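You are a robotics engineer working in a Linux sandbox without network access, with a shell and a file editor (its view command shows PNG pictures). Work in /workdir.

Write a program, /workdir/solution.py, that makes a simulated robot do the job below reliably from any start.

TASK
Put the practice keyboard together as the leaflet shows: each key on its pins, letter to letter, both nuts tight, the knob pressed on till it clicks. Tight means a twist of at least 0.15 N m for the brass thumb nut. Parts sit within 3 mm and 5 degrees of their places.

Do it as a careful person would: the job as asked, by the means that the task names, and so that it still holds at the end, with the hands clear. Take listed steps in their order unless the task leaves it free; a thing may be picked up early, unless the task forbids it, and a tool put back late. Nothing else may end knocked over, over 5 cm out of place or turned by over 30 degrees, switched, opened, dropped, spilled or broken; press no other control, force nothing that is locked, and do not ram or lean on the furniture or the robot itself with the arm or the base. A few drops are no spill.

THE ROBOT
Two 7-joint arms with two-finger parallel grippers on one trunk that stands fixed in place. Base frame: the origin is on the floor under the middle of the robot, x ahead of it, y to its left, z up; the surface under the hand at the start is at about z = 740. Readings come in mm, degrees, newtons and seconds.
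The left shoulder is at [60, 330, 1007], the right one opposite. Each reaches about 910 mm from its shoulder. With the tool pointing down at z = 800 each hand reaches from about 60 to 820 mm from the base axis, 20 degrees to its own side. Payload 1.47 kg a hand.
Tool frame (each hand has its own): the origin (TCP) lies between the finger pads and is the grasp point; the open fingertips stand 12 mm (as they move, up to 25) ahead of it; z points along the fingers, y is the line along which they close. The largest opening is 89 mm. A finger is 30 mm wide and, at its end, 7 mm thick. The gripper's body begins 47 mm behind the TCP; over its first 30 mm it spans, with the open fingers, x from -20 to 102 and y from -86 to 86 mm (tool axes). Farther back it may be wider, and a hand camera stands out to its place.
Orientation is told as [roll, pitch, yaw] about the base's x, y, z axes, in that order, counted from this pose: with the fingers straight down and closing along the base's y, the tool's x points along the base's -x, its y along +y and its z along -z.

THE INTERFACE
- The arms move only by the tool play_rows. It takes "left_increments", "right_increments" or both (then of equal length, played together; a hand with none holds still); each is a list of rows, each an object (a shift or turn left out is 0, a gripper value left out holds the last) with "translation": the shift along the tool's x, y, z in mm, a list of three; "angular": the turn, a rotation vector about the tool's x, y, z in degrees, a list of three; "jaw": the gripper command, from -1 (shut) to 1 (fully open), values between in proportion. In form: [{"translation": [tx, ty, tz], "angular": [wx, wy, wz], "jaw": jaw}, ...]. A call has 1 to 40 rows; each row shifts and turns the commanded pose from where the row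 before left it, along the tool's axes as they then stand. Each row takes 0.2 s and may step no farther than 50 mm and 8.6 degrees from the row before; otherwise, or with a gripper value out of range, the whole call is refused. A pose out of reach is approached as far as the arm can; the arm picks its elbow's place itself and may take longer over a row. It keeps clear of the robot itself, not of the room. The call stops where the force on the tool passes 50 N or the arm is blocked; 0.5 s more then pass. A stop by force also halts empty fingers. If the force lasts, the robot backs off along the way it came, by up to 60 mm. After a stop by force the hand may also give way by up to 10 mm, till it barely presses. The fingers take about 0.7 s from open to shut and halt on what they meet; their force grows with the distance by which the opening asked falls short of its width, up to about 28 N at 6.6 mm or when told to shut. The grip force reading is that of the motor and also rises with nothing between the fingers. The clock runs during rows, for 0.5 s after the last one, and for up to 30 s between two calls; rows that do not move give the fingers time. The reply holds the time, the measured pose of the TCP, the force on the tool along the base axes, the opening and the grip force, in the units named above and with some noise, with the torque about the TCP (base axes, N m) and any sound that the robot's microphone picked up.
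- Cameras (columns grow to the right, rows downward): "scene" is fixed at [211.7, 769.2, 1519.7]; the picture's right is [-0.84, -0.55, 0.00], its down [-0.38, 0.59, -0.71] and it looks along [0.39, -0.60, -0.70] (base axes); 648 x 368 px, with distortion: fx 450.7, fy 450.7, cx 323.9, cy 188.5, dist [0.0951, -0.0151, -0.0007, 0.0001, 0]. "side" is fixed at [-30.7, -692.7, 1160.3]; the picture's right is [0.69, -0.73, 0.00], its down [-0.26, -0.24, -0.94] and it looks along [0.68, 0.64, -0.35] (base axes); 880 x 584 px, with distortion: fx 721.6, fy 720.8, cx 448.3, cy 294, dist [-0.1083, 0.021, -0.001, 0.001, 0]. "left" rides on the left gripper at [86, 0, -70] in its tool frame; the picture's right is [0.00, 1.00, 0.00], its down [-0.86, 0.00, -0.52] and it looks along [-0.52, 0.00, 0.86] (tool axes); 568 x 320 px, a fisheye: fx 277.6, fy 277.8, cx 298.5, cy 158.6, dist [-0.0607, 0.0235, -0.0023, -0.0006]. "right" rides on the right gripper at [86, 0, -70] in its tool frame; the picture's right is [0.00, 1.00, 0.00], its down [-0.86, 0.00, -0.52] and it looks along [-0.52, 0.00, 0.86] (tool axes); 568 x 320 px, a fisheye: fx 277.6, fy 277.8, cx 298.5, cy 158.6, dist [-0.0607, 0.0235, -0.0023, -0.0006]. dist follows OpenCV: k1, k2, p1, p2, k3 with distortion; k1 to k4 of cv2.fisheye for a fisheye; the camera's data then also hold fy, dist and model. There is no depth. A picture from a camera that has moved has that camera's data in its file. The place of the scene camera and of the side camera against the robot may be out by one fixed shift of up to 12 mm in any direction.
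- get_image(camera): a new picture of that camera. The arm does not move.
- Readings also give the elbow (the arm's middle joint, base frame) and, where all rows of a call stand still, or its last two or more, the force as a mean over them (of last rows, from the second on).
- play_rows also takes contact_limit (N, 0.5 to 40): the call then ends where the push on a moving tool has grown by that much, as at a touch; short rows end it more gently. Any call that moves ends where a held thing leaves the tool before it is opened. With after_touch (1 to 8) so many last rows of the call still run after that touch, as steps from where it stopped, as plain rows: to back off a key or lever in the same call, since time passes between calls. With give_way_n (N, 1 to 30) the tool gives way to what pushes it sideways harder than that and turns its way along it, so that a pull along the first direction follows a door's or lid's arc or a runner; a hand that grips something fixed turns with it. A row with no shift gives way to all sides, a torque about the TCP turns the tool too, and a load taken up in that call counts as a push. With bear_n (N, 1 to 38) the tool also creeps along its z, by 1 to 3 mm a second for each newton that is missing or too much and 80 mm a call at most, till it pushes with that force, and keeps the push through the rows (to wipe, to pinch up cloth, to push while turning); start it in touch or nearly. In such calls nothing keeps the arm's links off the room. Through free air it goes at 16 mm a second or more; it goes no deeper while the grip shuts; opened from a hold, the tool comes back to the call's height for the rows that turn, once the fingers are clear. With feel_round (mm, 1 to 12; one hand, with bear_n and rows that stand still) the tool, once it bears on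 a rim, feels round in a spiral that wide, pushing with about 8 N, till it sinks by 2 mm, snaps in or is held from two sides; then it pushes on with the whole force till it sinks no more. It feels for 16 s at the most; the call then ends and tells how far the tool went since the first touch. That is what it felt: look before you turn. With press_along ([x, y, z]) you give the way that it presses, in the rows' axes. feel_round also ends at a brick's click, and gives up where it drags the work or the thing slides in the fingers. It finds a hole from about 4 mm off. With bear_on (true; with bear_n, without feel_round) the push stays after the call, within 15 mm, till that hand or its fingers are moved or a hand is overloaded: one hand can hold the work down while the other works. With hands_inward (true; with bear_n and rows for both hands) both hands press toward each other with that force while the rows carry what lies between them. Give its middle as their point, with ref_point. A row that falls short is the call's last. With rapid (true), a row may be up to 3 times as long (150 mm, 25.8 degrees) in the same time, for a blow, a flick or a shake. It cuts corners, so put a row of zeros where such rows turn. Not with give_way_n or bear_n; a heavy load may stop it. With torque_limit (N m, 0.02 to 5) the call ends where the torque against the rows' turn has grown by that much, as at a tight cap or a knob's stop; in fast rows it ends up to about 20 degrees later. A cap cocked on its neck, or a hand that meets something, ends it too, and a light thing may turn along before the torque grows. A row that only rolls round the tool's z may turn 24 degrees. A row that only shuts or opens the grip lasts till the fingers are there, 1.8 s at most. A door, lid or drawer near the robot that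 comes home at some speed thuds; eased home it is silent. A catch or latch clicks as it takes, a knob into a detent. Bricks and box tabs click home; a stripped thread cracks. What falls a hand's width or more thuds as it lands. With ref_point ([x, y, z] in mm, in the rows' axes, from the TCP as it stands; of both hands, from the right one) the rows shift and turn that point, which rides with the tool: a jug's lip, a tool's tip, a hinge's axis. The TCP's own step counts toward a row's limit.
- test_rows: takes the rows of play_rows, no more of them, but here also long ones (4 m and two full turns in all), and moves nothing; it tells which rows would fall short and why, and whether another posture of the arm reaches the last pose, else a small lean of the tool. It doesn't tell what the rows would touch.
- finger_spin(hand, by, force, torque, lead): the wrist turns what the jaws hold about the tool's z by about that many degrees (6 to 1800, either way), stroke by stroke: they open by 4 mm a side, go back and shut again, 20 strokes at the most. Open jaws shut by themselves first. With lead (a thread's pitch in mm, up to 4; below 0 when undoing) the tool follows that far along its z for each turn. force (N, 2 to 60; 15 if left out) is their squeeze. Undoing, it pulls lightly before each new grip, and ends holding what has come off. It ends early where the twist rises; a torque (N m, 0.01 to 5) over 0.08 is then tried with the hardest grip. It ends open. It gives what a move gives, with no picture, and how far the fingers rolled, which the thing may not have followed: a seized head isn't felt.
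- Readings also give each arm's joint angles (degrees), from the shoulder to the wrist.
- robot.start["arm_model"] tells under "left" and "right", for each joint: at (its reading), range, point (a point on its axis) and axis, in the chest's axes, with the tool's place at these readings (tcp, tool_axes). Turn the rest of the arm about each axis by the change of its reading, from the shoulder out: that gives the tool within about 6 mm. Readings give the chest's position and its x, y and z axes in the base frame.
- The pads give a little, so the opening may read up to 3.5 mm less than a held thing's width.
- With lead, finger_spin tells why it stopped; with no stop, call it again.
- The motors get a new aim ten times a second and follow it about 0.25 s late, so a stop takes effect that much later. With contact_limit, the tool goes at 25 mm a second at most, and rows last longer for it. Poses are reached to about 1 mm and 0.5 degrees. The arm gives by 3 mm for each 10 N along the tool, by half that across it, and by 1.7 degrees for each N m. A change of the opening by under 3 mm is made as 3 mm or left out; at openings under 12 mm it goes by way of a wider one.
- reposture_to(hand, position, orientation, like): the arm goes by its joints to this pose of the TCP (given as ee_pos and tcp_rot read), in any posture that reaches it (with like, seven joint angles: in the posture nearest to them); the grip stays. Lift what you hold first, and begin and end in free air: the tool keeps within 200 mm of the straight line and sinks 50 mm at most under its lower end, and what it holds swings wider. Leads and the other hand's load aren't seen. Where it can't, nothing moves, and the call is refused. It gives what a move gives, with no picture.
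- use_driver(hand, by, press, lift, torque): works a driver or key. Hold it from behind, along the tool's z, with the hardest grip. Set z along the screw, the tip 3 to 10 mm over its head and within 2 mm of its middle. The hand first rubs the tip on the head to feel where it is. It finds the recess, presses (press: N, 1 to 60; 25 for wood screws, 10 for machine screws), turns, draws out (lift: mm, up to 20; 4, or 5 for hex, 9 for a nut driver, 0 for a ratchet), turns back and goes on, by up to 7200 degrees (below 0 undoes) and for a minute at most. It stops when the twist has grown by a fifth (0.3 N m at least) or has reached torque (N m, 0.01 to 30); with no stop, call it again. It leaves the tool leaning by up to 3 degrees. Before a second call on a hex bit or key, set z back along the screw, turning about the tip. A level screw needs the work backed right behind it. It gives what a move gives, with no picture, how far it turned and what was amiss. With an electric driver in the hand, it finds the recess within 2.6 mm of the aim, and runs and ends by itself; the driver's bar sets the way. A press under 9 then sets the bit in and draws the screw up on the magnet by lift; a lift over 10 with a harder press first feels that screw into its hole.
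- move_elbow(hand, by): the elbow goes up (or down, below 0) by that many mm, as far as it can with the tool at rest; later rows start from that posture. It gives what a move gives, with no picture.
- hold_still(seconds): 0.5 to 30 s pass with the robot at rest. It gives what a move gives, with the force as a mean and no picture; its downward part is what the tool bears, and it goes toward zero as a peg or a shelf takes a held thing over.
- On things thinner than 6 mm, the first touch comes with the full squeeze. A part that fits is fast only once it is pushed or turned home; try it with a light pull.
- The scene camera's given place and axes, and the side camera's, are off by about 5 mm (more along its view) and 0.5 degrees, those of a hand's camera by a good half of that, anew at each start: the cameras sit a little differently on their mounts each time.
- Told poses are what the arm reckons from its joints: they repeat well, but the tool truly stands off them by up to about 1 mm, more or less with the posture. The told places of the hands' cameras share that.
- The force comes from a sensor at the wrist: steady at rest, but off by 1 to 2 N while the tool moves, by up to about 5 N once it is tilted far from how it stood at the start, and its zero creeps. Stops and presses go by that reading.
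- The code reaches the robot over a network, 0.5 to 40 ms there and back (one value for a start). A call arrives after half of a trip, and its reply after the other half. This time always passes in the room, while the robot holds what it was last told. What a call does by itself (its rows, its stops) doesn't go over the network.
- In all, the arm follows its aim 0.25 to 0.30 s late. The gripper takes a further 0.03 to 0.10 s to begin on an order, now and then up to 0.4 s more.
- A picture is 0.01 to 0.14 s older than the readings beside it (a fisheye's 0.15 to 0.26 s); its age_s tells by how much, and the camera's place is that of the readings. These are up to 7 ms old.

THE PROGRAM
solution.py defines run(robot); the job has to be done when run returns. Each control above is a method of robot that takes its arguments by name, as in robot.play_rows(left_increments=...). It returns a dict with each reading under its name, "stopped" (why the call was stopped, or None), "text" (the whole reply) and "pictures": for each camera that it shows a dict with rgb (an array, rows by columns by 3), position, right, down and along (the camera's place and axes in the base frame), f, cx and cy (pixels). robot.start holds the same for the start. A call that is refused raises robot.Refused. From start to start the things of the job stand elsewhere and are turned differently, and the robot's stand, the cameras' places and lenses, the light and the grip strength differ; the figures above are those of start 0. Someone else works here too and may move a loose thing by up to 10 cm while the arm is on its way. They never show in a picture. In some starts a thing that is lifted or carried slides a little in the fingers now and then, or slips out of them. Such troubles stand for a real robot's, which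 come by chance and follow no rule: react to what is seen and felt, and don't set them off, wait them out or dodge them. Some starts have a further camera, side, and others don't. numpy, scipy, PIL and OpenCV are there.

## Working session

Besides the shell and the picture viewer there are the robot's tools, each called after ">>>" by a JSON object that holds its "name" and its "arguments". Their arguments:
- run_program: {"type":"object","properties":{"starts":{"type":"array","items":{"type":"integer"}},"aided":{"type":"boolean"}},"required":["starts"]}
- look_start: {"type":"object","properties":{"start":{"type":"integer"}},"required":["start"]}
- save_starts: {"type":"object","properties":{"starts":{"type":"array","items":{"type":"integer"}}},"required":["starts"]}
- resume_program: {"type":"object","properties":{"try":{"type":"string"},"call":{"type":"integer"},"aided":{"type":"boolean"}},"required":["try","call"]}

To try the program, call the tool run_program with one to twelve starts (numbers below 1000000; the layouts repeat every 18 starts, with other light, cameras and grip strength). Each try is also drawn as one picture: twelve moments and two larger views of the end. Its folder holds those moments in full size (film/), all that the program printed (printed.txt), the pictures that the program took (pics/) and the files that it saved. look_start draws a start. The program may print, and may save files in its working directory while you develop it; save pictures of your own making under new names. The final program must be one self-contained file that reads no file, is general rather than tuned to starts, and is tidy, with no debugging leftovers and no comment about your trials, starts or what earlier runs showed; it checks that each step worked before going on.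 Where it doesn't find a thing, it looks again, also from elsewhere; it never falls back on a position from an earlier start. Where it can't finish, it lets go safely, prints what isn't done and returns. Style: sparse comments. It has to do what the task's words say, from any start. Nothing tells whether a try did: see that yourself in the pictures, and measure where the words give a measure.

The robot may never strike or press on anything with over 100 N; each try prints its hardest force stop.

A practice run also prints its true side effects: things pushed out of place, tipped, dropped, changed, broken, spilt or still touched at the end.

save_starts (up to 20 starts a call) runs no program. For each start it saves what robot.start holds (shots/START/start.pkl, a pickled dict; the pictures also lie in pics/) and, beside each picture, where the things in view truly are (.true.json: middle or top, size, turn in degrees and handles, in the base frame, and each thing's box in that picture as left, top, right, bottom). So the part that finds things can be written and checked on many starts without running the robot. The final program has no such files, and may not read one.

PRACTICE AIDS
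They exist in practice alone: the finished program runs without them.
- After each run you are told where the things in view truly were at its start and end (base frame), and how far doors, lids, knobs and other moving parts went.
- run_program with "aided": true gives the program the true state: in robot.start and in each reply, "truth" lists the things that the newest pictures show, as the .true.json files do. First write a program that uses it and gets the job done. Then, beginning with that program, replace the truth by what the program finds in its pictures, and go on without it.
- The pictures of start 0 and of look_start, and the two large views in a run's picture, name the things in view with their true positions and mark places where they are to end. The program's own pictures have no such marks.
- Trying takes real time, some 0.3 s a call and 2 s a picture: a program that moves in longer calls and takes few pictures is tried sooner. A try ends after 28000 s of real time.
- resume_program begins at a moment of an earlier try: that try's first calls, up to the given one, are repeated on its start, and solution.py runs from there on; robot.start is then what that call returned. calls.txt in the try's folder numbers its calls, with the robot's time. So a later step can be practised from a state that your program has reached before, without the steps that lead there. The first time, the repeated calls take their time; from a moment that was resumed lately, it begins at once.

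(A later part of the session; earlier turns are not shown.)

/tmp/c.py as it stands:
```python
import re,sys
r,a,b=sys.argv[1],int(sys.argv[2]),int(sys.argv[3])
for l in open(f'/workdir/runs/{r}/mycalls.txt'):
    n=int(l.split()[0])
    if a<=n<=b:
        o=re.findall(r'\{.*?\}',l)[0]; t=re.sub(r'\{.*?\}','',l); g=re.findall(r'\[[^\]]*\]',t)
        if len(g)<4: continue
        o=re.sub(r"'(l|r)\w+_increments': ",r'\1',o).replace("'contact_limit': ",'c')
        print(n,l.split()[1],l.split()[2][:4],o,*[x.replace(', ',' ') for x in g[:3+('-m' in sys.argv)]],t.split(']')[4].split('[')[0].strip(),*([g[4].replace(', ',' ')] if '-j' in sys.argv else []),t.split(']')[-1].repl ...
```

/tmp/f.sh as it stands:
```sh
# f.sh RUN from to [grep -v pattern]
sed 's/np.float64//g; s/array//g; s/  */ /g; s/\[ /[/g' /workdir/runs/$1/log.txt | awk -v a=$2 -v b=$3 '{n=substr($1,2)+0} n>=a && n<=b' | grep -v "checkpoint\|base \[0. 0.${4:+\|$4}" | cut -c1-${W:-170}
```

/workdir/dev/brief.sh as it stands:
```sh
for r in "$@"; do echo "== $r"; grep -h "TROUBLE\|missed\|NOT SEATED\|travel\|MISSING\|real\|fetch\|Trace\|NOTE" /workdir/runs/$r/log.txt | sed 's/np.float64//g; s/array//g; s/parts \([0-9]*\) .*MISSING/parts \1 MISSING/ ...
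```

>>> {"name": "run_program", "arguments": {"starts": [100,101,102,103,104,105,106,107,108,109,110,111]}}

```text
start 100: the program ran to its end; ended at 1110 s after 534 calls; force stops 0; side effects: none; picture: runs/021_start100/film.png
truly, at the start (base frame, mm): low c piano key middle [679.0, 340.0, 748.0], turned -92.0 degrees; black piano key middle [418.0, 348.0, 753.0], turned -81.0 degrees; note d piano key middle [467.0, -178.0, 748.0], turned 49.0 degrees; black piano key middle [395.0, -292.0, 753.0], turned -73.0 degrees; note e piano key middle [533.0, 402.0, 748.0], turned -89.0 degrees; note f piano key middle [801.0, -316.0, 748.0], turned -156.0 degrees; black piano key middle [609.0, -365.0, 753.0], turned -119.0 degrees; note g piano key middle [453.0, 555.0, 748.0], turned -134.0 degrees; black piano key middle [529.0, 301.0, 753.0], turned -89.0 degrees; note a piano key middle [425.0, 215.0, 748.0], turned -16.0 degrees; black piano key middle [418.0, -21.0, 753.0], turned 16.0 degrees; note b piano key middle [656.0, 478.0, 748.0], turned -68.0 degrees; high c piano key middle [696.0, 289.0, 748.0], turned -87.0 degrees; top panel middle [737.0, 102.0, 746.0], turned -100.0 degrees; brass thumb nut middle [628.0, -117.0, 748.0], turned -6.0 degrees; brass thumb nut middle [894.0, -157.0, 748.0], turned -14.0 degrees
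truly, at the end (base frame, mm): low c piano key middle [574.0, 147.0, 770.0], turned -90.0 degrees; black piano key middle [599.0, 110.0, 775.0], turned -90.0 degrees; note d piano key middle [574.0, 125.0, 770.0], turned -90.0 degrees; black piano key middle [599.0, 69.0, 775.0], turned -90.0 degrees; note e piano key middle [574.0, 101.0, 770.0], turned -91.0 degrees; note f piano key middle [574.0, 77.0, 770.0], turned -90.0 degrees; black piano key middle [599.0, 15.0, 775.0], turned -90.0 degrees; note g piano key middle [574.0, 54.0, 770.0], turned -90.0 degrees; black piano key middle [599.0, 139.0, 775.0], turned -90.0 degrees; note a piano key middle [574.0, 31.0, 770.0], turned -90.0 degrees; black piano key middle [599.0, 42.0, 775.0], turned -90.0 degrees; note b piano key middle [574.0, 7.0, 770.0], turned -90.0 degrees; high c piano key middle [574.0, -16.0, 770.0], turned -90.0 degrees; top panel middle [637.0, 90.0, 785.0], turned -90.0 degrees; brass thumb nut middle [638.0, -47.0, 799.0], turned -2.0 degrees; brass thumb nut middle [638.0, 225.0, 799.0], turned 93.0 degrees
The keyboard is together.

start 101: the program ran to its end; ended at 1025 s after 482 calls; force stops 0; side effects: none; picture: runs/021_start101/film.png
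truly, at the start (base frame, mm): low c piano key middle [688.0, 352.0, 748.0], turned -88.0 degrees; black piano key middle [351.0, 220.0, 753.0], turned 71.0 degrees; note d piano key middle [402.0, -108.0, 748.0], turned -86.0 degrees; black piano key middle [365.0, -61.0, 753.0], turned 81.0 degrees; note e piano key middle [510.0, 551.0, 748.0], turned 108.0 degrees; note f piano key middle [732.0, -248.0, 748.0], turned -74.0 degrees; black piano key middle [464.0, -240.0, 753.0], turned -157.0 degrees; note g piano key middle [477.0, 385.0, 748.0], turned 93.0 degrees; black piano key middle [627.0, 467.0, 753.0], turned 109.0 degrees; note a piano key middle [576.0, -126.0, 748.0], turned -66.0 degrees; black piano key middle [727.0, -181.0, 753.0], turned 95.0 degrees; note b piano key middle [807.0, 502.0, 748.0], turned 156.0 degrees; high c piano key middle [678.0, 289.0, 748.0], turned -99.0 degrees; top panel middle [733.0, 76.0, 746.0], turned -95.0 degrees; brass thumb nut middle [412.0, 2.0, 748.0], turned 154.0 degrees; brass thumb nut middle [572.0, -294.0, 748.0], turned 34.0 degrees
truly, at the end (base frame, mm): low c piano key middle [575.0, 148.0, 770.0], turned -90.0 degrees; black piano key middle [600.0, 139.0, 775.0], turned -90.0 degrees; note d piano key middle [575.0, 125.0, 770.0], turned -90.0 degrees; black piano key middle [599.0, 70.0, 775.0], turned -90.0 degrees; note e piano key middle [575.0, 101.0, 770.0], turned -90.0 degrees; note f piano key middle [575.0, 78.0, 770.0], turned -90.0 degrees; black piano key middle [600.0, 16.0, 775.0], turned -90.0 degrees; note g piano key middle [575.0, 54.0, 770.0], turned -90.0 degrees; black piano key middle [600.0, 111.0, 775.0], turned -90.0 degrees; note a piano key middle [575.0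, 31.0, 770.0], turned -90.0 degrees; black piano key middle [600.0, 43.0, 775.0], turned -89.0 degrees; note b piano key middle [575.0, 7.0, 770.0], turned -90.0 degrees; high c piano key middle [575.0, -16.0, 770.0], turned -90.0 degrees; top panel middle [639.0, 91.0, 785.0], turned -90.0 degrees; brass thumb nut middle [639.0, -46.0, 799.0], turned -116.0 degrees; brass thumb nut middle [638.0, 226.0, 799.0], turned 87.0 degrees
The keyboard is together.

start 102: the program ran to its end; ended at 1472 s after 792 calls; force stops 0; side effects: none; picture: runs/021_start102/film.png
truly, at the start (base frame, mm): low c piano key middle [540.0, 626.0, 748.0], turned -53.0 degrees; black piano key middle [409.0, 338.0, 753.0], turned -7.0 degrees; note d piano key middle [705.0, -148.0, 748.0], turned -57.0 degrees; black piano key middle [416.0, 12.0, 753.0], turned 117.0 degrees; note e piano key middle [574.0, 505.0, 748.0], turned -86.0 degrees; note f piano key middle [692.0, -15.0, 748.0], turned -97.0 degrees; black piano key middle [538.0, -152.0, 753.0], turned -151.0 degrees; note g piano key middle [575.0, 449.0, 748.0], turned -90.0 degrees; black piano key middle [642.0, 593.0, 753.0], turned 14.0 degrees; note a piano key middle [577.0, -65.0, 748.0], turned -93.0 degrees; black piano key middle [538.0, -253.0, 753.0], turned 68.0 degrees; note b piano key middle [850.0, 448.0, 748.0], turned -75.0 degrees; high c piano key middle [658.0, 387.0, 748.0], turned 93.0 degrees; top panel middle [767.0, 177.0, 746.0], turned -87.0 degrees; brass thumb nut middle [823.0, -214.0, 748.0], turned -84.0 degrees; brass thumb nut middle [415.0, -69.0, 748.0], turned 58.0 degrees
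truly, at the end (base frame, mm): low c piano key middle [623.0, 248.0, 770.0], turned -91.0 degrees; black piano key middle [647.0, 142.0, 775.0], turned -91.0 degrees; note d piano key middle [623.0, 225.0, 770.0], turned -91.0 degrees; black piano key middle [646.0, 116.0, 775.0], turned -91.0 degrees; note e piano key middle [623.0, 202.0, 770.0], turned -91.0 degrees; note f piano key middle [622.0, 178.0, 770.0], turned -91.0 degrees; black piano key middle [647.0, 210.0, 775.0], turned -91.0 degrees; note g piano key middle [622.0, 154.0, 770.0], turned -91.0 degrees; black piano key middle [647.0, 169.0, 775.0], turned -91.0 degrees; note a piano key middle [621.0, 131.0, 770.0], turned -91.0 degrees; black piano key middle [648.0, 239.0, 775.0], turned -91.0 degrees; note b piano key middle [621.0, 107.0, 770.0], turned -91.0 degrees; high c piano key middle [621.0, 84.0, 770.0], turned -91.0 degrees; top panel middle [686.0, 190.0, 785.0], turned -91.0 degrees; brass thumb nut middle [684.0, 53.0, 799.0], turned 29.0 degrees; brass thumb nut middle [415.0, -69.0, 748.0], turned 58.0 degrees
Stopped: a place was out of the left arm's reach
Not fitted: 1 x nut, 1 x knob

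start 103: the program ran to its end; ended at 1070 s after 513 calls; force stops 0; side effects: none; picture: runs/021_start103/film.png
truly, at the start (base frame, mm): low c piano key middle [700.0, 305.0, 748.0], turned -98.0 degrees; black piano key middle [553.0, 475.0, 753.0], turned -87.0 degrees; note d piano key middle [827.0, -276.0, 748.0], turned 104.0 degrees; black piano key middle [672.0, -135.0, 753.0], turned 85.0 degrees; note e piano key middle [397.0, 414.0, 748.0], turned 64.0 degrees; note f piano key middle [523.0, -167.0, 748.0], turned -104.0 degrees; black piano key middle [516.0, -342.0, 753.0], turned -48.0 degrees; note g piano key middle [464.0, 293.0, 748.0], turned -60.0 degrees; black piano key middle [680.0, 517.0, 753.0], turned 135.0 degrees; note a piano key middle [474.0, -250.0, 748.0], turned -88.0 degrees; black piano key middle [633.0, -224.0, 753.0], turned -89.0 degrees; note b piano key middle [659.0, 371.0, 748.0], turned -82.0 degrees; high c piano key middle [686.0, 232.0, 748.0], turned -90.0 degrees; top panel middle [722.0, 53.0, 746.0], turned -91.0 degrees; brass thumb nut middle [654.0, -281.0, 748.0], turned -52.0 degrees; brass thumb nut middle [754.0, -129.0, 748.0], turned -174.0 degrees
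truly, at the end (base frame, mm): low c piano key middle [574.0, 98.0, 770.0], turned -91.0 degrees; black piano key middle [598.0, 60.0, 775.0], turned -91.0 degrees; note d piano key middle [573.0, 74.0, 770.0], turned -91.0 degrees; black piano key middle [598.0, -8.0, 775.0], turned -91.0 degrees; note e piano key middle [574.0, 51.0, 770.0], turned -91.0 degrees; note f piano key middle [573.0, 28.0, 770.0], turned -91.0 degrees; black piano key middle [597.0, -35.0, 775.0], turned -90.0 degrees; note g piano key middle [573.0, 4.0, 770.0], turned -91.0 degrees; black piano key middle [598.0, 88.0, 775.0], turned -91.0 degrees; note a piano key middle [572.0, -20.0, 770.0], turned -91.0 degrees; black piano key middle [597.0, 19.0, 775.0], turned -90.0 degrees; note b piano key middle [571.0, -43.0, 770.0], turned -91.0 degrees; high c piano key middle [571.0, -66.0, 770.0], turned -91.0 degrees; top panel middle [638.0, 39.0, 785.0], turned -91.0 degrees; brass thumb nut middle [635.0, -97.0, 799.0], turned -59.0 degrees; brass thumb nut middle [639.0, 175.0, 799.0], turned -35.0 degrees
The keyboard is together.

start 104: the program ran to its end; ended at 1032 s after 480 calls; force stops 0; side effects: none; picture: runs/021_start104/film.png
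truly, at the start (base frame, mm): low c piano key middle [607.0, 387.0, 748.0], turned -21.0 degrees; black piano key middle [451.0, 434.0, 753.0], turned 150.0 degrees; note d piano key middle [474.0, -203.0, 748.0], turned -72.0 degrees; black piano key middle [378.0, 15.0, 753.0], turned 166.0 degrees; note e piano key middle [376.0, 164.0, 748.0], turned 8.0 degrees; note f piano key middle [795.0, -114.0, 748.0], turned -58.0 degrees; black piano key middle [602.0, -64.0, 753.0], turned -75.0 degrees; note g piano key middle [709.0, 376.0, 748.0], turned -11.0 degrees; black piano key middle [435.0, 542.0, 753.0], turned 123.0 degrees; note a piano key middle [473.0, -134.0, 748.0], turned 88.0 degrees; black piano key middle [516.0, -308.0, 753.0], turned -97.0 degrees; note b piano key middle [847.0, 471.0, 748.0], turned -102.0 degrees; high c piano key middle [641.0, 512.0, 748.0], turned -92.0 degrees; top panel middle [733.0, 105.0, 746.0], turned 95.0 degrees; brass thumb nut middle [711.0, -230.0, 748.0], turned -125.0 degrees; brass thumb nut middle [658.0, -224.0, 748.0], turned -2.0 degrees
truly, at the end (base frame, mm): low c piano key middle [573.0, 199.0, 770.0], turned -90.0 degrees; black piano key middle [598.0, 161.0, 775.0], turned -90.0 degrees; note d piano key middle [573.0, 175.0, 770.0], turned -90.0 degrees; black piano key middle [599.0, 67.0, 775.0], turned -89.0 degrees; note e piano key middle [573.0, 152.0, 770.0], turned -89.0 degrees; note f piano key middle [573.0, 128.0, 770.0], turned -90.0 degrees; black piano key middle [599.0, 94.0, 775.0], turned -90.0 degrees; note g piano key middle [574.0, 105.0, 770.0], turned -90.0 degrees; black piano key middle [598.0, 190.0, 775.0], turned -89.0 degrees; note a piano key middle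 [574.0, 81.0, 770.0], turned -90.0 degrees; black piano key middle [598.0, 120.0, 775.0], turned -90.0 degrees; note b piano key middle [574.0, 58.0, 770.0], turned -90.0 degrees; high c piano key middle [575.0, 35.0, 770.0], turned -90.0 degrees; top panel middle [638.0, 142.0, 785.0], turned 91.0 degrees; brass thumb nut middle [637.0, 277.0, 799.0], turned -84.0 degrees; brass thumb nut middle [639.0, 5.0, 799.0], turned 6.0 degrees
The keyboard is together.

start 105: the program ran to its end; ended at 1133 s after 533 calls; force stops 0; side effects: none; picture: runs/021_start105/film.png
truly, at the start (base frame, mm): low c piano key middle [708.0, 357.0, 748.0], turned -95.0 degrees; black piano key middle [417.0, 70.0, 753.0], turned 115.0 degrees; note d piano key middle [553.0, -106.0, 748.0], turned 89.0 degrees; black piano key middle [644.0, -239.0, 753.0], turned 96.0 degrees; note e piano key middle [471.0, 427.0, 748.0], turned -72.0 degrees; note f piano key middle [753.0, -315.0, 748.0], turned -5.0 degrees; black piano key middle [654.0, -385.0, 753.0], turned 106.0 degrees; note g piano key middle [420.0, 288.0, 748.0], turned -82.0 degrees; black piano key middle [537.0, 572.0, 753.0], turned -113.0 degrees; note a piano key middle [498.0, -214.0, 748.0], turned 67.0 degrees; black piano key middle [717.0, -153.0, 753.0], turned -76.0 degrees; note b piano key middle [678.0, 446.0, 748.0], turned -85.0 degrees; high c piano key middle [674.0, 297.0, 748.0], turned 88.0 degrees; top panel middle [731.0, 96.0, 746.0], turned -81.0 degrees; brass thumb nut middle [606.0, -187.0, 748.0], turned 5.0 degrees; brass thumb nut middle [364.0, -229.0, 748.0], turned -109.0 degrees
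truly, at the end (base frame, mm): low c piano key middle [572.0, 148.0, 770.0], turned -90.0 degrees; black piano key middle [597.0, 111.0, 775.0], turned -90.0 degrees; note d piano key middle [572.0, 125.0, 770.0], turned -90.0 degrees; black piano key middle [597.0, 16.0, 775.0], turned -89.0 degrees; note e piano key middle [572.0, 101.0, 770.0], turned -90.0 degrees; note f piano key middle [572.0, 78.0, 770.0], turned -90.0 degrees; black piano key middle [598.0, 43.0, 775.0], turned -90.0 degrees; note g piano key middle [573.0, 55.0, 770.0], turned -90.0 degrees; black piano key middle [597.0, 139.0, 775.0], turned -90.0 degrees; note a piano key middle [573.0, 31.0, 770.0], turned -90.0 degrees; black piano key middle [598.0, 70.0, 775.0], turned -89.0 degrees; note b piano key middle [573.0, 7.0, 770.0], turned -90.0 degrees; high c piano key middle [573.0, -16.0, 770.0], turned -90.0 degrees; top panel middle [636.0, 91.0, 785.0], turned -90.0 degrees; brass thumb nut middle [637.0, -46.0, 799.0], turned 1.0 degrees; brass thumb nut middle [636.0, 226.0, 799.0], turned -99.0 degrees
The keyboard is together.

start 106: the program ran to its end; ended at 1034 s after 478 calls; force stops 0; side effects: none; picture: runs/021_start106/film.png
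truly, at the start (base frame, mm): low c piano key middle [702.0, 357.0, 748.0], turned -80.0 degrees; black piano key middle [374.0, 195.0, 753.0], turned -159.0 degrees; note d piano key middle [699.0, -160.0, 748.0], turned 173.0 degrees; black piano key middle [427.0, 53.0, 753.0], turned 0.0 degrees; note e piano key middle [647.0, 478.0, 748.0], turned -6.0 degrees; note f piano key middle [554.0, -361.0, 748.0], turned 109.0 degrees; black piano key middle [701.0, -302.0, 753.0], turned 114.0 degrees; note g piano key middle [467.0, 371.0, 748.0], turned -93.0 degrees; black piano key middle [589.0, 583.0, 753.0], turned 95.0 degrees; note a piano key middle [356.0, 36.0, 748.0], turned -3.0 degrees; black piano key middle [446.0, -163.0, 753.0], turned 118.0 degrees; note b piano key middle [775.0, 511.0, 748.0], turned -163.0 degrees; high c piano key middle [695.0, 284.0, 748.0], turned -85.0 degrees; top panel middle [744.0, 83.0, 746.0], turned -85.0 degrees; brass thumb nut middle [627.0, -182.0, 748.0], turned -155.0 degrees; brass thumb nut middle [418.0, -260.0, 748.0], turned 151.0 degrees
truly, at the end (base frame, mm): low c piano key middle [576.0, 148.0, 770.0], turned -90.0 degrees; black piano key middle [600.0, 110.0, 775.0], turned -90.0 degrees; note d piano key middle [575.0, 124.0, 770.0], turned -90.0 degrees; black piano key middle [600.0, 69.0, 775.0], turned -90.0 degrees; note e piano key middle [575.0, 101.0, 770.0], turned -90.0 degrees; note f piano key middle [575.0, 78.0, 770.0], turned -90.0 degrees; black piano key middle [600.0, 42.0, 775.0], turned -90.0 degrees; note g piano key middle [575.0, 55.0, 770.0], turned -90.0 degrees; black piano key middle [600.0, 139.0, 775.0], turned -90.0 degrees; note a piano key middle [575.0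, 30.0, 770.0], turned -90.0 degrees; black piano key middle [600.0, 16.0, 775.0], turned -90.0 degrees; note b piano key middle [575.0, 7.0, 770.0], turned -90.0 degrees; high c piano key middle [575.0, -16.0, 770.0], turned -90.0 degrees; top panel middle [640.0, 89.0, 785.0], turned -90.0 degrees; brass thumb nut middle [639.0, -46.0, 799.0], turned -151.0 degrees; brass thumb nut middle [640.0, 226.0, 799.0], turned -60.0 degrees
The keyboard is together.

start 107: the program ran to its end; ended at 1031 s after 473 calls; force stops 0; side effects: none; picture: runs/021_start107/film.png
truly, at the start (base frame, mm): low c piano key middle [782.0, 306.0, 748.0], turned 78.0 degrees; black piano key middle [408.0, 25.0, 753.0], turned 26.0 degrees; note d piano key middle [385.0, -305.0, 748.0], turned 109.0 degrees; black piano key middle [608.0, -143.0, 753.0], turned 106.0 degrees; note e piano key middle [605.0, 449.0, 748.0], turned -90.0 degrees; note f piano key middle [815.0, -270.0, 748.0], turned -72.0 degrees; black piano key middle [577.0, -290.0, 753.0], turned -70.0 degrees; note g piano key middle [505.0, 351.0, 748.0], turned 97.0 degrees; black piano key middle [392.0, 192.0, 753.0], turned -12.0 degrees; note a piano key middle [397.0, -129.0, 748.0], turned -51.0 degrees; black piano key middle [733.0, -141.0, 753.0], turned 90.0 degrees; note b piano key middle [753.0, 468.0, 748.0], turned -162.0 degrees; high c piano key middle [616.0, 284.0, 748.0], turned -85.0 degrees; top panel middle [744.0, 58.0, 746.0], turned -87.0 degrees; brass thumb nut middle [597.0, -196.0, 748.0], turned -30.0 degrees; brass thumb nut middle [613.0, -395.0, 748.0], turned -108.0 degrees
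truly, at the end (base frame, mm): low c piano key middle [575.0, 98.0, 770.0], turned -91.0 degrees; black piano key middle [598.0, 20.0, 775.0], turned -90.0 degrees; note d piano key middle [574.0, 75.0, 770.0], turned -91.0 degrees; black piano key middle [598.0, -7.0, 775.0], turned -90.0 degrees; note e piano key middle [574.0, 52.0, 770.0], turned -91.0 degrees; note f piano key middle [573.0, 28.0, 770.0], turned -90.0 degrees; black piano key middle [598.0, -34.0, 775.0], turned -91.0 degrees; note g piano key middle [573.0, 5.0, 770.0], turned -90.0 degrees; black piano key middle [599.0, 89.0, 775.0], turned -91.0 degrees; note a piano key middle [573.0, -19.0, 770.0], turned -90.0 degrees; black piano key middle [599.0, 61.0, 775.0], turned -91.0 degrees; note b piano key middle [572.0, -42.0, 770.0], turned -91.0 degrees; high c piano key middle [572.0, -66.0, 770.0], turned -90.0 degrees; top panel middle [638.0, 40.0, 785.0], turned -91.0 degrees; brass thumb nut middle [636.0, -96.0, 799.0], turned -68.0 degrees; brass thumb nut middle [640.0, 175.0, 799.0], turned 46.0 degrees
The keyboard is together.

start 108: the program ran to its end; ended at 1140 s after 541 calls; force stops 0; side effects: none; picture: runs/021_start108/film.png
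truly, at the start (base frame, mm): low c piano key middle [885.0, 386.0, 748.0], turned -158.0 degrees; black piano key middle [683.0, 232.0, 753.0], turned 113.0 degrees; note d piano key middle [497.0, -327.0, 748.0], turned -81.0 degrees; black piano key middle [476.0, 138.0, 753.0], turned -36.0 degrees; note e piano key middle [576.0, 349.0, 748.0], turned -94.0 degrees; note f piano key middle [768.0, -241.0, 748.0], turned 82.0 degrees; black piano key middle [684.0, -383.0, 753.0], turned -149.0 degrees; note g piano key middle [453.0, 291.0, 748.0], turned 90.0 degrees; black piano key middle [662.0, 419.0, 753.0], turned 77.0 degrees; note a piano key middle [572.0, -186.0, 748.0], turned -97.0 degrees; black piano key middle [751.0, -158.0, 753.0], turned -119.0 degrees; note b piano key middle [644.0, 514.0, 748.0], turned 71.0 degrees; high c piano key middle [710.0, 297.0, 748.0], turned -93.0 degrees; top panel middle [800.0, 43.0, 746.0], turned -84.0 degrees; brass thumb nut middle [884.0, -251.0, 748.0], turned 121.0 degrees; brass thumb nut middle [772.0, -297.0, 748.0], turned 18.0 degrees
truly, at the end (base frame, mm): low c piano key middle [624.0, 98.0, 770.0], turned -90.0 degrees; black piano key middle [648.0, 60.0, 775.0], turned -90.0 degrees; note d piano key middle [624.0, 75.0, 770.0], turned -90.0 degrees; black piano key middle [648.0, 89.0, 775.0], turned -90.0 degrees; note e piano key middle [624.0, 51.0, 770.0], turned -90.0 degrees; note f piano key middle [624.0, 28.0, 770.0], turned -90.0 degrees; black piano key middle [649.0, -8.0, 775.0], turned -90.0 degrees; note g piano key middle [624.0, 4.0, 770.0], turned -90.0 degrees; black piano key middle [648.0, 20.0, 775.0], turned -90.0 degrees; note a piano key middle [624.0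, -19.0, 770.0], turned -90.0 degrees; black piano key middle [649.0, -34.0, 775.0], turned -90.0 degrees; note b piano key middle [624.0, -43.0, 770.0], turned -90.0 degrees; high c piano key middle [624.0, -66.0, 770.0], turned -90.0 degrees; top panel middle [688.0, 41.0, 785.0], turned -90.0 degrees; brass thumb nut middle [688.0, 176.0, 799.0], turned -100.0 degrees; brass thumb nut middle [689.0, -96.0, 799.0], turned 21.0 degrees
The keyboard is together.

start 109: the program ran to its end; ended at 1082 s after 514 calls; force stops 0; side effects: none; picture: runs/021_start109/film.png
truly, at the start (base frame, mm): low c piano key middle [752.0, 362.0, 748.0], turned -102.0 degrees; black piano key middle [529.0, 283.0, 753.0], turned -95.0 degrees; note d piano key middle [761.0, -261.0, 748.0], turned 131.0 degrees; black piano key middle [416.0, -296.0, 753.0], turned 134.0 degrees; note e piano key middle [514.0, 538.0, 748.0], turned -90.0 degrees; note f piano key middle [594.0, -246.0, 748.0], turned -70.0 degrees; black piano key middle [646.0, -353.0, 753.0], turned -163.0 degrees; note g piano key middle [466.0, 379.0, 748.0], turned 111.0 degrees; black piano key middle [643.0, 602.0, 753.0], turned 160.0 degrees; note a piano key middle [421.0, -18.0, 748.0], turned -156.0 degrees; black piano key middle [792.0, 14.0, 753.0], turned 179.0 degrees; note b piano key middle [768.0, 446.0, 748.0], turned -113.0 degrees; high c piano key middle [721.0, 305.0, 748.0], turned -87.0 degrees; top panel middle [723.0, 65.0, 746.0], turned -88.0 degrees; brass thumb nut middle [507.0, -125.0, 748.0], turned 42.0 degrees; brass thumb nut middle [423.0, -203.0, 748.0], turned 82.0 degrees
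truly, at the end (base frame, mm): low c piano key middle [575.0, 149.0, 770.0], turned -90.0 degrees; black piano key middle [600.0, 139.0, 775.0], turned -90.0 degrees; note d piano key middle [574.0, 124.0, 770.0], turned -90.0 degrees; black piano key middle [599.0, 42.0, 775.0], turned -90.0 degrees; note e piano key middle [574.0, 102.0, 770.0], turned -90.0 degrees; note f piano key middle [574.0, 78.0, 770.0], turned -91.0 degrees; black piano key middle [599.0, 16.0, 775.0], turned -90.0 degrees; note g piano key middle [574.0, 55.0, 770.0], turned -90.0 degrees; black piano key middle [599.0, 69.0, 775.0], turned -90.0 degrees; note a piano key middle [574.0, 31.0, 770.0], turned -90.0 degrees; black piano key middle [599.0, 110.0, 775.0], turned -90.0 degrees; note b piano key middle [574.0, 8.0, 770.0], turned -90.0 degrees; high c piano key middle [574.0, -16.0, 770.0], turned -90.0 degrees; top panel middle [638.0, 91.0, 785.0], turned -90.0 degrees; brass thumb nut middle [638.0, -46.0, 799.0], turned 148.0 degrees; brass thumb nut middle [639.0, 226.0, 799.0], turned -151.0 degrees
The keyboard is together.

start 110: the program ran to its end; ended at 1269 s after 582 calls; force stops 0; side effects: none; picture: runs/021_start110/film.png
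truly, at the start (base frame, mm): low c piano key middle [854.0, 506.0, 748.0], turned -109.0 degrees; black piano key middle [549.0, 574.0, 753.0], turned -87.0 degrees; note d piano key middle [606.0, -228.0, 748.0], turned 95.0 degrees; black piano key middle [733.0, -268.0, 753.0], turned -37.0 degrees; note e piano key middle [535.0, 495.0, 748.0], turned -76.0 degrees; note f piano key middle [848.0, -179.0, 748.0], turned -103.0 degrees; black piano key middle [431.0, -257.0, 753.0], turned 166.0 degrees; note g piano key middle [400.0, 385.0, 748.0], turned -79.0 degrees; black piano key middle [576.0, 378.0, 753.0], turned -57.0 degrees; note a piano key middle [352.0, 64.0, 748.0], turned 172.0 degrees; black piano key middle [576.0, -103.0, 753.0], turned 87.0 degrees; note b piano key middle [723.0, 416.0, 748.0], turned -92.0 degrees; high c piano key middle [380.0, 227.0, 748.0], turned 32.0 degrees; top panel middle [719.0, 194.0, 746.0], turned -87.0 degrees; brass thumb nut middle [765.0, -120.0, 748.0], turned 81.0 degrees; brass thumb nut middle [665.0, -137.0, 748.0], turned -54.0 degrees
truly, at the end (base frame, mm): low c piano key middle [573.0, 197.0, 770.0], turned -91.0 degrees; black piano key middle [598.0, 118.0, 775.0], turned -91.0 degrees; note d piano key middle [573.0, 174.0, 770.0], turned -91.0 degrees; black piano key middle [597.0, 188.0, 775.0], turned -91.0 degrees; note e piano key middle [573.0, 150.0, 770.0], turned -91.0 degrees; note f piano key middle [573.0, 127.0, 770.0], turned -91.0 degrees; black piano key middle [597.0, 91.0, 775.0], turned -90.0 degrees; note g piano key middle [572.0, 103.0, 770.0], turned -90.0 degrees; black piano key middle [598.0, 159.0, 775.0], turned -91.0 degrees; note a piano key middle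 [572.0, 80.0, 770.0], turned -91.0 degrees; black piano key middle [596.0, 64.0, 775.0], turned -91.0 degrees; note b piano key middle [572.0, 56.0, 770.0], turned -91.0 degrees; high c piano key middle [572.0, 33.0, 770.0], turned -91.0 degrees; top panel middle [636.0, 138.0, 785.0], turned -91.0 degrees; brass thumb nut middle [638.0, 274.0, 799.0], turned -152.0 degrees; brass thumb nut middle [635.0, 2.0, 799.0], turned -56.0 degrees
The keyboard is together.

start 111: the program ran to its end; ended at 1081 s after 545 calls; force stops 0; side effects: none; picture: runs/021_start111/film.png
truly, at the start (base frame, mm): low c piano key middle [685.0, 342.0, 748.0], turned -83.0 degrees; black piano key middle [539.0, 337.0, 753.0], turned -75.0 degrees; note d piano key middle [477.0, -148.0, 748.0], turned 69.0 degrees; black piano key middle [741.0, -321.0, 753.0], turned -138.0 degrees; note e piano key middle [511.0, 387.0, 748.0], turned -89.0 degrees; note f piano key middle [762.0, -154.0, 748.0], turned -71.0 degrees; black piano key middle [345.0, -188.0, 753.0], turned 31.0 degrees; note g piano key middle [370.0, 250.0, 748.0], turned 67.0 degrees; black piano key middle [572.0, 433.0, 753.0], turned -77.0 degrees; note a piano key middle [778.0, -235.0, 748.0], turned -94.0 degrees; black piano key middle [481.0, -318.0, 753.0], turned -102.0 degrees; note b piano key middle [832.0, 456.0, 748.0], turned 129.0 degrees; high c piano key middle [705.0, 295.0, 748.0], turned -90.0 degrees; top panel middle [740.0, 112.0, 746.0], turned -82.0 degrees; brass thumb nut middle [619.0, -206.0, 748.0], turned 20.0 degrees; brass thumb nut middle [706.0, -83.0, 748.0], turned 163.0 degrees
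truly, at the end (base frame, mm): low c piano key middle [574.0, 147.0, 770.0], turned -90.0 degrees; black piano key middle [598.0, 137.0, 775.0], turned -90.0 degrees; note d piano key middle [573.0, 123.0, 770.0], turned -90.0 degrees; black piano key middle [598.0, 14.0, 775.0], turned -90.0 degrees; note e piano key middle [573.0, 100.0, 770.0], turned -90.0 degrees; note f piano key middle [573.0, 76.0, 770.0], turned -90.0 degrees; black piano key middle [598.0, 68.0, 775.0], turned -90.0 degrees; note g piano key middle [573.0, 53.0, 770.0], turned -90.0 degrees; black piano key middle [598.0, 109.0, 775.0], turned -91.0 degrees; note a piano key middle [573.0, 29.0, 770.0], turned -90.0 degrees; black piano key middle [598.0, 41.0, 775.0], turned -90.0 degrees; note b piano key middle [573.0, 6.0, 770.0], turned -90.0 degrees; high c piano key middle [573.0, -17.0, 770.0], turned -90.0 degrees; top panel middle [637.0, 89.0, 785.0], turned -90.0 degrees; brass thumb nut middle [638.0, 224.0, 799.0], turned 47.0 degrees; brass thumb nut middle [637.0, -48.0, 799.0], turned 151.0 degrees
The keyboard is together.
```

```bash
cd /workdir; sh dev/brief.sh 021_start102 | cut -c1-200; for r in runs/021_*; do echo $r $(grep -c TROUBLE $r/log.txt) $(grep -h "TROUBLE\|inspect\|unflip" $r/log.txt | cut -c1-90 | head -5); done | grep -v start102 | sed 's/np.float64//g' | cut -c1-400
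```

```text
== 021_start102
[134 222] fetch black key right 50 [ 0.   25.   27.63] (89.99999999999999, ([ 0., -0.])) [ 578. -120.  740.] 90
[168 284] fetch low C left 39 [-4.7  -4.   27.67] (-89.99999999999999, ([ 0., -0.])) [458. 576. 740.] -30
[201 335] fetch D right 42 [ 0.   -4.   27.67] (89.99999999999999, ([ 0., -0.])) [458. 120. 740.] 0
[224 387] TROUBLE the left arm was stopped: stopped in row 7 (left hand): the held thing left the tool; the commanded pose is now the measured one [475.7  97.2 847. ]
[264 484] travel right 455 2 [454.    24.   787.13]
[297 549] TROUBLE the left arm was stopped: stopped in row 7 (left hand): the held thing left the tool; the commanded pose is now the measured one [530.2 495.8 869.2]
[336 627] parts 3 MISSING nut
[336 627] TROUBLE no E was found [517.7 424.1 936.9]
[338 634] TROUBLE the E cannot be taken where it lies [517.6 424.3 938.1]
[340 637] travel left 750 4 [881.76 284.89 937.48]
[343 644] travel left 731 4 [741.76 284.89 937.48]
[346 649] travel left 257 3 [805.71 253.67 937.48]
[350 656] parts 3 MISSING nut
[350 656] travel left 257 3 [571.96 492.41 840.68]
[379 747] travel right 454 2 [454.    -0.   787.13]
[506 917] fetch B left 39 [  0.   -66.52  29.47] (-89.99999999999999, ([8., 0.])) [698. 504. 740.] -60
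[586 1033] fetch nut right 33 [-4.82 -1.29 30.76] (-165.0, ([  4.14, -15.45])) [650. -24. 740.] 30
[623 1241] TROUBLE no nut was found [672.4  53.7 885.2]
[635 1255] parts 3 MISSING nut
[643 1269] TROUBLE a place was out of the left arm's reach [747.5 270.8 937.1]
[656 1284] parts 3 MISSING nut
[664 1297] TROUBLE a place was out of the left arm's reach [747.6 270.5 938.3]
[677 1312] parts 3 MISSING nut
[685 1325] TROUBLE a place was out of the left arm's reach [747.2 272.  937.5]
[698 1340] parts 3 MISSING nut
[706 1353] TROUBLE a place was out of the left arm's reach [747.3 272.6 937.3]
[719 1368] parts 3 MISSING nut
[727 1382] TROUBLE a place was out of the left arm's reach [747.4 271.1 936.9]
[740 1397] parts 3 MISSING nut
[748 1410] TROUBLE a place was out of the left arm's reach [747.8 272.  937.6]
[761 1425] parts 3 MISSING nut
[769 1439] TROUBLE a place was out of the left arm's reach [747.8 272.  938.2]
[782 1454] parts 3 MISSING nut
[790 1467] TROUBLE a place was out of the left arm's reach [748.2 271.5 937.5]
[792 1472] real 2810.2161436080933 cpu 134.654354528
downs: 0.5 3.2 0.1 0.3 0.7 0.9 -0.0 -0.1 -0.1 16.0 9.2 5.2 9.1 10.6 15.1 5.2 2.7 1.0 -0.9 1.9 10.4 1.7 6.6 
224 386.6 play_rows {'left_increments': 20}     0.0 21.8   stopped in row 7 (left hand): the held thing left the tool; the commanded pose is now the measured one
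297 548.6 play_rows {'left_increments': 40}     0.0 21.6   stopped in row 7 (left hand): the held thing left the tool; the commanded pose is now the measured one
runs/021_start100 1 [327 525] TROUBLE the A is not where it was [411.7 172. 833.6] [347 558] inspect A 0 -> 0 3 0.97 [366.09 185.25 747.83] -16
runs/021_start101 0
runs/021_start103 1 [196 316] TROUBLE the right arm was stopped: stopped in row 4 (right hand): the held thing [218 355] inspect D 0 -> 0 3 0.98 [ 823.5 -275.06 747.9 ] 102
runs/021_start104 0
runs/021_start105 1 [260 433] TROUBLE the fingers missed the F [ 746.8 -318.6 785.6] [280 473] inspect F 0 -> 0 2 0.99 [ 809.72 -336.28 747.92] -4
runs/021_start106 2 [330 523] TROUBLE the left arm fell short [652.4 273.5 795.3] [334 530] TROUBLE the left arm fell short [650.9 278.7 851. ]
runs/021_start107 0
runs/021_start108 1 [472 1034] TROUBLE the fingers missed the knob [775.3 370. 788.2] [496 1071] inspect knob 0 -> 0 3 0.89 [870.44 384.44 748.65] 0
runs/021_start109 0
runs/021_start110 3 [272 442] TROUBLE the right arm was stopped: stopped in row 7 (right hand): the held thing [291 481] inspect F 0 -> 0 2 0.95 [ 737.91 -126.26 747.84] -156 [352 586] TROUBLE the fingers missed the A [358.5 108.5 785.3] [373 631] inspect A 0 -> 0 3 0.96 [292.26 123.45 747.86] 173 [520 1127] TROUBLE the nut did not come tight [626.6 272. 884.8]
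runs/021_start111 1 [200 289] TROUBLE the fingers missed the D [ 518. -163.7 791.7] [220 327] inspect D 0 -> 0 3 0.97 [ 529.17 -134.87 748.15] 69
```

```bash
cd /workdir; W=420 sh /tmp/f.sh 021_start102 215 385 "view\|held\|down\|gripped\|take\|laid" | grep -v "^\[2[5-9]" | sed 's/black key/bk/g'; python3 /tmp/c.py 021_start102 642 644 400 -j; grep -h "parts" runs/021_start102/log.txt | head -3 | sed 's/np.float64//g; s/black key/bk/g'
```

```text
[215 367] plan D 0 [458. 121. 748.] left 45 38.5
[236 401] ways 0:0.40 90:0.60 180:0.86 -90:0.57
[236 401] ways 0:-0.18 90:0.54 180:0.30 -90:0.42
[236 401] ways 0:-0.11 90:0.48 180:0.58 -90:0.48
[236 401] ways 0:-0.11 90:0.43 180:0.59 -90:0.43
[236 401] ways 0:-0.01 90:0.33 180:0.23 -90:0.30
[236 401] guesses D/180[481. 127.]0.86 D/90[869. -69.]0.54 D/90[225. 111.]0.33
[236 401] parts 3 F[692. -15.]0.92 A[577. -65.]0.87 nut[824. -214.]0.84 high C[658. 387.]0.83 E[575. 505.]0.81 top panel[767. 176.]0.77 G[576. 449.]0.72 B[851. 448.]0.62 nut[730. 457.]0.94 D180[481. 127.]0.86 knob[415. -68.]0.59 
[245 436] ways 0:0.36 90:0.34 180:0.86 -90:0.35
[245 436] inspect D 180 -> 180 3 0.86 [480.39 127.04 748.44] 5
[245 436] plan D 180 [480.39 127.04 748.44] left 6 29.099999999999994
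[310 569] parts 3 nut[730. 457.]0.94 F[692. -15.]0.92 G[575. 447.]0.89 A[577. -65.]0.87 nut[824. -214.]0.84 top panel[767. 176.]0.77 high C[658. 387.]0.75 B[850. 448.]0.64 knob[415. -68.]0.59 E[597. 466.]0.54 
[315 584] elbow 51 [270. 238. 1196.9] [248. 310.1 1237. ] -45.7 -31.4 [-0.07 0.41 -0.3 0.2 -0.2 0.1 ] None
[319 590] elbow 40 [262.1 255. 1213.1] [244.1 308.1 1240.1] 45.1 56.0 [-0.16 0.61 -0.6 0.1 -0. 0. ] None
[321 591] ways 0:0.36 90:0.32 180:0.62 -90:0.17
[321 591] inspect E 0 -> 180 3 0.62 [573.27 468.61 748.2 ] -94
[321 591] plan E 180 [573.27 468.61 748.2 ] left 1119 29.1
[321 591] drag E left 50 [526.44 472.08 781.01] [0. 36. 0.]
[323 603] elbow 37 [227. 243. 1237.1] [200. 329.2 1270. ] 130.7 149.4 [0.5 -0.04 0.3 0. -0. 0.1 ] None
[325 608] dragged [-0.04 36.22 -0.81] [0.2 -0.6 5.5 0.03 0.11 0.01]
[336 627] guesses
[336 627] parts 3 G[576. 447.]0.94 F[692. -15.]0.92 A[577. -65.]0.87 nut[824. -214.]0.84 high C[658. 387.]0.82 top panel[767. 176.]0.77 B[850. 447.]0.72 knob[729. 457.]0.86 E[861. 298.]0.51 MISSING nut
[336 627] TROUBLE no E was found [517.7 424.1 936.9]
[338 634] plan E 0 [861.42 298.19 747.93] left 1437 38.5
[338 634] drag E left 1423 [866.86 344.88 780.47] [-33.26 13.78 0. ]
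[340 637] travel left 750 4 [881.76 284.89 937.48]
[343 644] travel left 731 4 [741.76 284.89 937.48]
[346 649] travel left 257 3 [805.71 253.67 937.48]
[348 654] elbow 10 [334. 280.9 1114. ] [332.1 290. 1120. ] -127.8 -124.6 [0.43 -0.27 -0.04 0. -0.1 0.02] None
[350 656] ways 0:0.08 90:0.50 180:0.47 -90:0.52
[350 656] ways 0:0.35 90:0.82 180:0.83 -90:0.78
[350 656] ways 0:0.33 90:0.49 180:0.48 -90:0.43
[350 656] ways 0:0.09 90:0.40 180:0.38 -90:0.28
[350 656] ways 0:0.01 90:0.43 180:0.40 -90:0.28
[350 656] guesses E/180[573. 505.]0.83 E/90[842. 0.]0.49
[350 656] parts 3 high C[658. 387.]0.96 G[576. 447.]0.94 B[850. 448.]0.94 F[692. -15.]0.92 knob[729. 456.]0.90 A[577. -65.]0.87 nut[824. -214.]0.84 top panel[767. 177.]0.75 E180[573. 505.]0.83 MISSING nut
[350 656] travel left 257 3 [571.96 492.41 840.68]
[355 690] elbow 96 [285.2 213.9 1163.1] [233.9 325.7 1247.9] 30.7 53.0 [0.19 -0.11 -0.4 0. 0.1 0. ] None
[359 696] elbow 40 [249. 256.9 1225.1] [227. 313. 1253.] 130.5 141.8 [0.36 0.88 0.2 -0.1 0.2 0. ] None
[361 697] ways 0:-0.05 90:0.56 180:0.79 -90:0.35
[361 697] inspect E 180 -> 180 3 0.79 [573.08 504.96 748.43] -94
[361 697] plan E 180 [573.08 504.96 748.43] left 18 29.1
[374 734] handed left 13.2 22.5 [0.4 -0.5 -0.4 -0.11 0.02 0.03] [-0.7 -1. -0.6 -0. -0. -0. ]
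[378 746] elbow 77 [-4.1 559.1 1186. ] [-97.2 348.9 1258.9] -112.1 -150.1 [-0.26 -0.36 -0.1 -0.1 0.1 -0.1 ] None
[379 747] travel right 454 2 [454. -0. 787.13]
[383 755] plan E 0 [409. 0. 748.] left 44 38.5
642 1266.8 play {l8} [826.7 481.7 936.9] [-8.0 -19.1 31.0] [0.9 0.7 -0.2] 88.5 0.1 [-175.1 -62.9 134.1 41.7 45.9 66.0 -175.6] left hand out of reach, approached as far as the arm can: row 8 (row 8: joint 1, 7 at its end (1 is at the shoulder); short by 10.0 mm and 1.0 degrees)
643 1268.8 play {l6} [747.5 270.8 937.1] [-1.2 -0.1 11.5] [0.6 0.6 -0.2] 88.5 0.1 [-160.3 -56.8 140.6 43.5 33.3 87.1 -174.8] 
[51 77] parts 12 bk[409. 337.]1.01 bk[ 538. -153.]0.99 bk[ 538. -254.]0.98 bk[642. 593.]0.97 A[577. -66.]0.94 low C[541. 626.]0.94 F[692. -15.]0.92 bk[417.  12.]0.90 knob[729. 457.]0.89 nut[ 824. -214.]0.84 high C[658. 387.]0.83 D[ 705. -148.]0.83 E[575. 505.]0.81 nut[415. -70.]0.79 top panel[767. 176.]0.77 G[576. 449.]0.72 B[851. 448.]0.62 
[236 401] parts 3 F[692. -15.]0.92 A[577. -65.]0.87 nut[ 824. -214.]0.84 high C[658. 387.]0.83 E[575. 505.]0.81 top panel[767. 176.]0.77 G[576. 449.]0.72 B[851. 448.]0.62 nut[730. 457.]0.94 D180[481. 127.]0.86 knob[415. -68.]0.59 
[310 569] parts 3 nut[730. 457.]0.94 F[692. -15.]0.92 G[575. 447.]0.89 A[577. -65.]0.87 nut[ 824. -214.]0.84 top panel[767. 176.]0.77 high C[658. 387.]0.75 B[850. 448.]0.64 knob[415. -68.]0.59 E[597. 466.]0.54 
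```

```bash
cd /workdir; W=200 sh /tmp/f.sh 021_start106 322 345 "view"; python3 /tmp/c.py 021_start106 326 336 200 -j; W=200 sh /tmp/f.sh 021_start110 495 560 "view\|ways"; python3 /tmp/c.py 021_start110 505 520 300
```

```text
[325 517] base [0.16 0.24 0.02 -0. 0. -0. ] 251 70 0 0.91 [0.05 0.05 0.02]
[325 517] seated B [0.25 0.02 -0.65 0.35 0.02 -0.26] 1.1 136 0.93 dot 13
[325 517] plan high C 0 [695.54 284.05 748.06] left 43 38.5
[328 520] take high C 0 0.98 0 [0.17 -0.47 0.09 -0. -0. -0.04]
[330 523] TROUBLE the left arm fell short [652.4 273.5 795.3]
[334 530] TROUBLE the left arm fell short [650.9 278.7 851. ]
[345 541] parts 3 high C[695. 284.]0.99 knob[524. 499.]0.98 nut[419. -261.]0.94 top panel[743. 81.]0.89 nut[628. -182.]0.75 
[345 541] plan high C 0 [695.46 283.95 747.85] left 43 38.5
326 519.2 play {l9} [651.1 280.2 832.7] [-0.2 0.2 4.8] [-0.3 0.3 0.3] 60.0 0.0 [-14.4 34.1 23.1 95.5 -15.5 53.8 -160.7] 
329 521.9 play {l2} [652.4 273.5 795.3] [-1.1 -0.5 4.2] [-3.8 -3.8 14.0] 39.1 3.4 [-13.9 37.7 22.7 96.9 -17.0 48.3 -160.1] 
332 527.1 play {l13, c8} [650.3 278.8 851.1] [0.0 0.0 4.8] [0.0 0.4 0.1] 38.0 0.1 [-14.6 32.5 23.9 94.9 -15.3 55.9 -160.7] 
333 528.4 play {l4} [650.7 277.8 851.4] [0.1 -0.8 29.6] [-0.2 0.3 0.5] 38.0 0.1 [-10.9 31.3 19.4 95.7 -12.9 54.5 -137.1] 
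336 531.5 play {l2, c8} [650.6 278.5 860.1] [0.0 -0.6 29.6] [-0.2 0.5 0.3] 38.0 0.1 [-11.2 30.7 19.7 95.1 -12.5 55.8 -137.5] 
[498 980] take nut 0 0.96 0.53 [-0.25 0.4 -0.14 -0. 0. 0.49]
[501 984] gripped 0.0 23.5 [0.36 -0.79 -0.64 0.1 -0.1 0.39]
[505 990] held [0.51 0.16 -4.64 0. -0.01 -0. ] 21 0.55 dot 0 23.1
[505 990] base [-0.01 1.56 -0.02 -0. -0. -0.37] 0 6 0 1.0 [3. 1.44 0.64]
[505 990] base [-0.75 1.44 -0. 0. -0. -0.41] 0 6 77 1.0 [0.16 0.07 0.05]
[510 998] down 10.0 [0.14 -0.12 -9.96 -0. 0.1 -0.23] [0.6 -0.2 -2.1 0.11 -0.07 0. ]
[511 1000] borne 9.658273217360488 [-2.9 -1.5 3.2 0.17 0. 0.01]
[513 1003] caught 9.758273217360511 [-1.6 -0.7 -0.5 0.16 -0.07 -0.02]
[514 1071] spun [-0.29 0.43 -8.7 0.61 -0.27 5.68] 35.7 None [':', '1080.0', 'strokes:', '7']
[515 1116] spun [0.31 0.2 -12.8 -0.41 -1.74 153.57] 0.0 the grip shut on nothing [':', '385.0', 'strokes:', '4']
[520 1127] base [-0.03 -0.51 -0.01 0. -0. 0.07] 0 13 0 1.0 [3. 0.66 0.32]
[520 1127] base [-0.03 -0.49 -0.01 0. -0. 0.08] 0 13 0 1.0 [3. 0.65 0.32]
[520 1127] base [0.12 -0.37 -0. 0. -0. 0.16] 0 13 111 0.98 [0.2 0.06 0.04]
[520 1127] seated nut [0.43 -0.67 1.58 0. 0. 0.01] 1.8 55 0.8 dot 0
[520 1127] TROUBLE the nut did not come tight [626.6 272. 884.8]
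[532 1140] guesses nut/90[686. -54.]0.33 nut/90[663. 528.]0.91 nut/90[662. 304.]0.25 nut/0[639. 274.]0.76
[532 1140] parts 3 knob[665. 529.]0.94 nut[639. 274.]0.76 
[534 1154] elbow 85 [235.9 146.1 1160.9] [235.1 280.1 1241.9] 122.8 148.3 [0.43 -0.84 0.4 -0.3 0.1 -0.1 ] None
[536 1154] base [-0.21 -0.21 -0.15 0. -0. -0.02] 251 56 0 0.96 [0.16 0.06 0.02]
[542 1197] spun [-0.17 0.18 -2.6 -0.04 -0.44 169.02] 35.7 the twist at the wrist rose to the torque asked for [':', '582.0', 'strokes:', '5']
[547 1205] base [-0.03 -0.25 -0.01 0. -0. -0.02] 0 13 0 1.0 [3. 0.59 0.29]
[547 1205] base [-0.03 -0.23 -0.01 0. -0. -0.01] 0 13 0 0.93 [3. 0.59 0.29]
[547 1205] base [0.29 -0.04 -0. 0. -0. 0.1 ] 0 13 112 0.98 [0.18 0.06 0.04]
[547 1205] seated nut [0.65 -0. 0.41 -0. 0. -0. ] 0.8 55 0.8 dot 0
[547 1205] plan knob 0 [664.95 529.15 749.05] left 10 39.6
[550 1218] elbow 100 [335. 262.1 1097.1] [307. 325.1 1173.2] 131.4 144.7 [-0.3 -0.1 -0.1 -0. -0. 0.1] None
[552 1219] take knob 0 0.93 0.6 [-0.44 0.99 -0.19 0. 0. -0.65]
[555 1223] gripped 0.0 23.1 [0.41 0.05 -0.03 0.3 -0.2 -0.34]
[559 1229] held [0.03 -0.14 0.2 0.01 -0. -0. ] 28 0.8 dot 0 23.1
[559 1229] base [-0.65 -0.18 0.1 -0. 0. -0.03] 291 70 0 0.93 [0.11 0.03 0.02]
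506 994.3 play {l18} [640.0 273.2 838.2] [-0.1 0.0 143.6] [-0.3 -1.0 -0.6] 23.1 27.2 
507 995.1 play {l1} [638.2 274.1 838.9] [-0.1 0.0 144.1] [-0.4 -1.0 -0.8] 23.1 27.6 
508 995.9 play {l1} [638.4 274.1 837.6] [0.4 -0.3 144.1] [-0.4 -1.0 -0.6] 23.1 28.0 
509 996.6 play {l1} [638.6 273.2 838.5] [-0.1 0.0 144.1] [-0.4 -0.9 -0.6] 23.1 28.8 
510 998.3 play {l9, c3} [638.8 273.8 831.2] [0.0 0.0 144.2] [0.6 -0.2 -2.1] 23.1 28.1 stopped in row 6 (left hand): TOUCH; CP now lies on the row's line, as far along as the tool got
511 1000.5 play {l8, 'bear_n': 4} [638.8 273.8 830.9] [0.1 0.0 23.7] [-2.9 -1.5 3.2] 23.1 28.1 
512 1001.2 play {l1} [638.8 273.8 830.9] [0.1 0.0 24.0] [-1.4 -1.2 2.0] 23.1 28.1 
513 1002.7 play {l6, c4.5} [638.5 273.9 831.0] [0.1 0.0 24.1] [-1.6 -0.7 -0.5] 23.1 27.8 stopped in row 5 (left hand): TOUCH; CP now lies on the row's line, as far along as the tool got
514 1071.0 fing {'hand': 'left', 'by': 1800, 'force': 15, 'torque': 0.22, 'lead': 0.8} [638.4 274.6 829.3] [-0.6 -0.3 23.9] [-0.5 -1.3 -0.3] 35.7 0.1 fingers rolled: 1080.0 | strokes: 7
515 1116.3 fing {'hand': 'left', 'by': 1800, 'force': 15, 'torque': 0.22, 'lead': 0.8} [638.0 274.1 833.4] [1.3 0.0 -124.0] [-0.9 -1.2 0.3] 0.0 22.7 fingers rolled: 385.0 | strokes: 4 | stopped: the grip shut on nothing
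516 1117.5 play {l1} [638.0 274.1 833.3] [1.3 0.0 -124.0] [-0.7 -1.3 -0.5] 35.9 0.0 
517 1118.3 play {l1} [638.3 274.4 853.4] [1.4 0.0 -124.0] [-0.4 -1.4 -1.0] 35.9 0.2 
518 1125.8 play {l34} [626.8 271.9 885.3] [0.0 0.2 10.2] [-0.5 -1.4 -0.7] 80.0 0.1 
```

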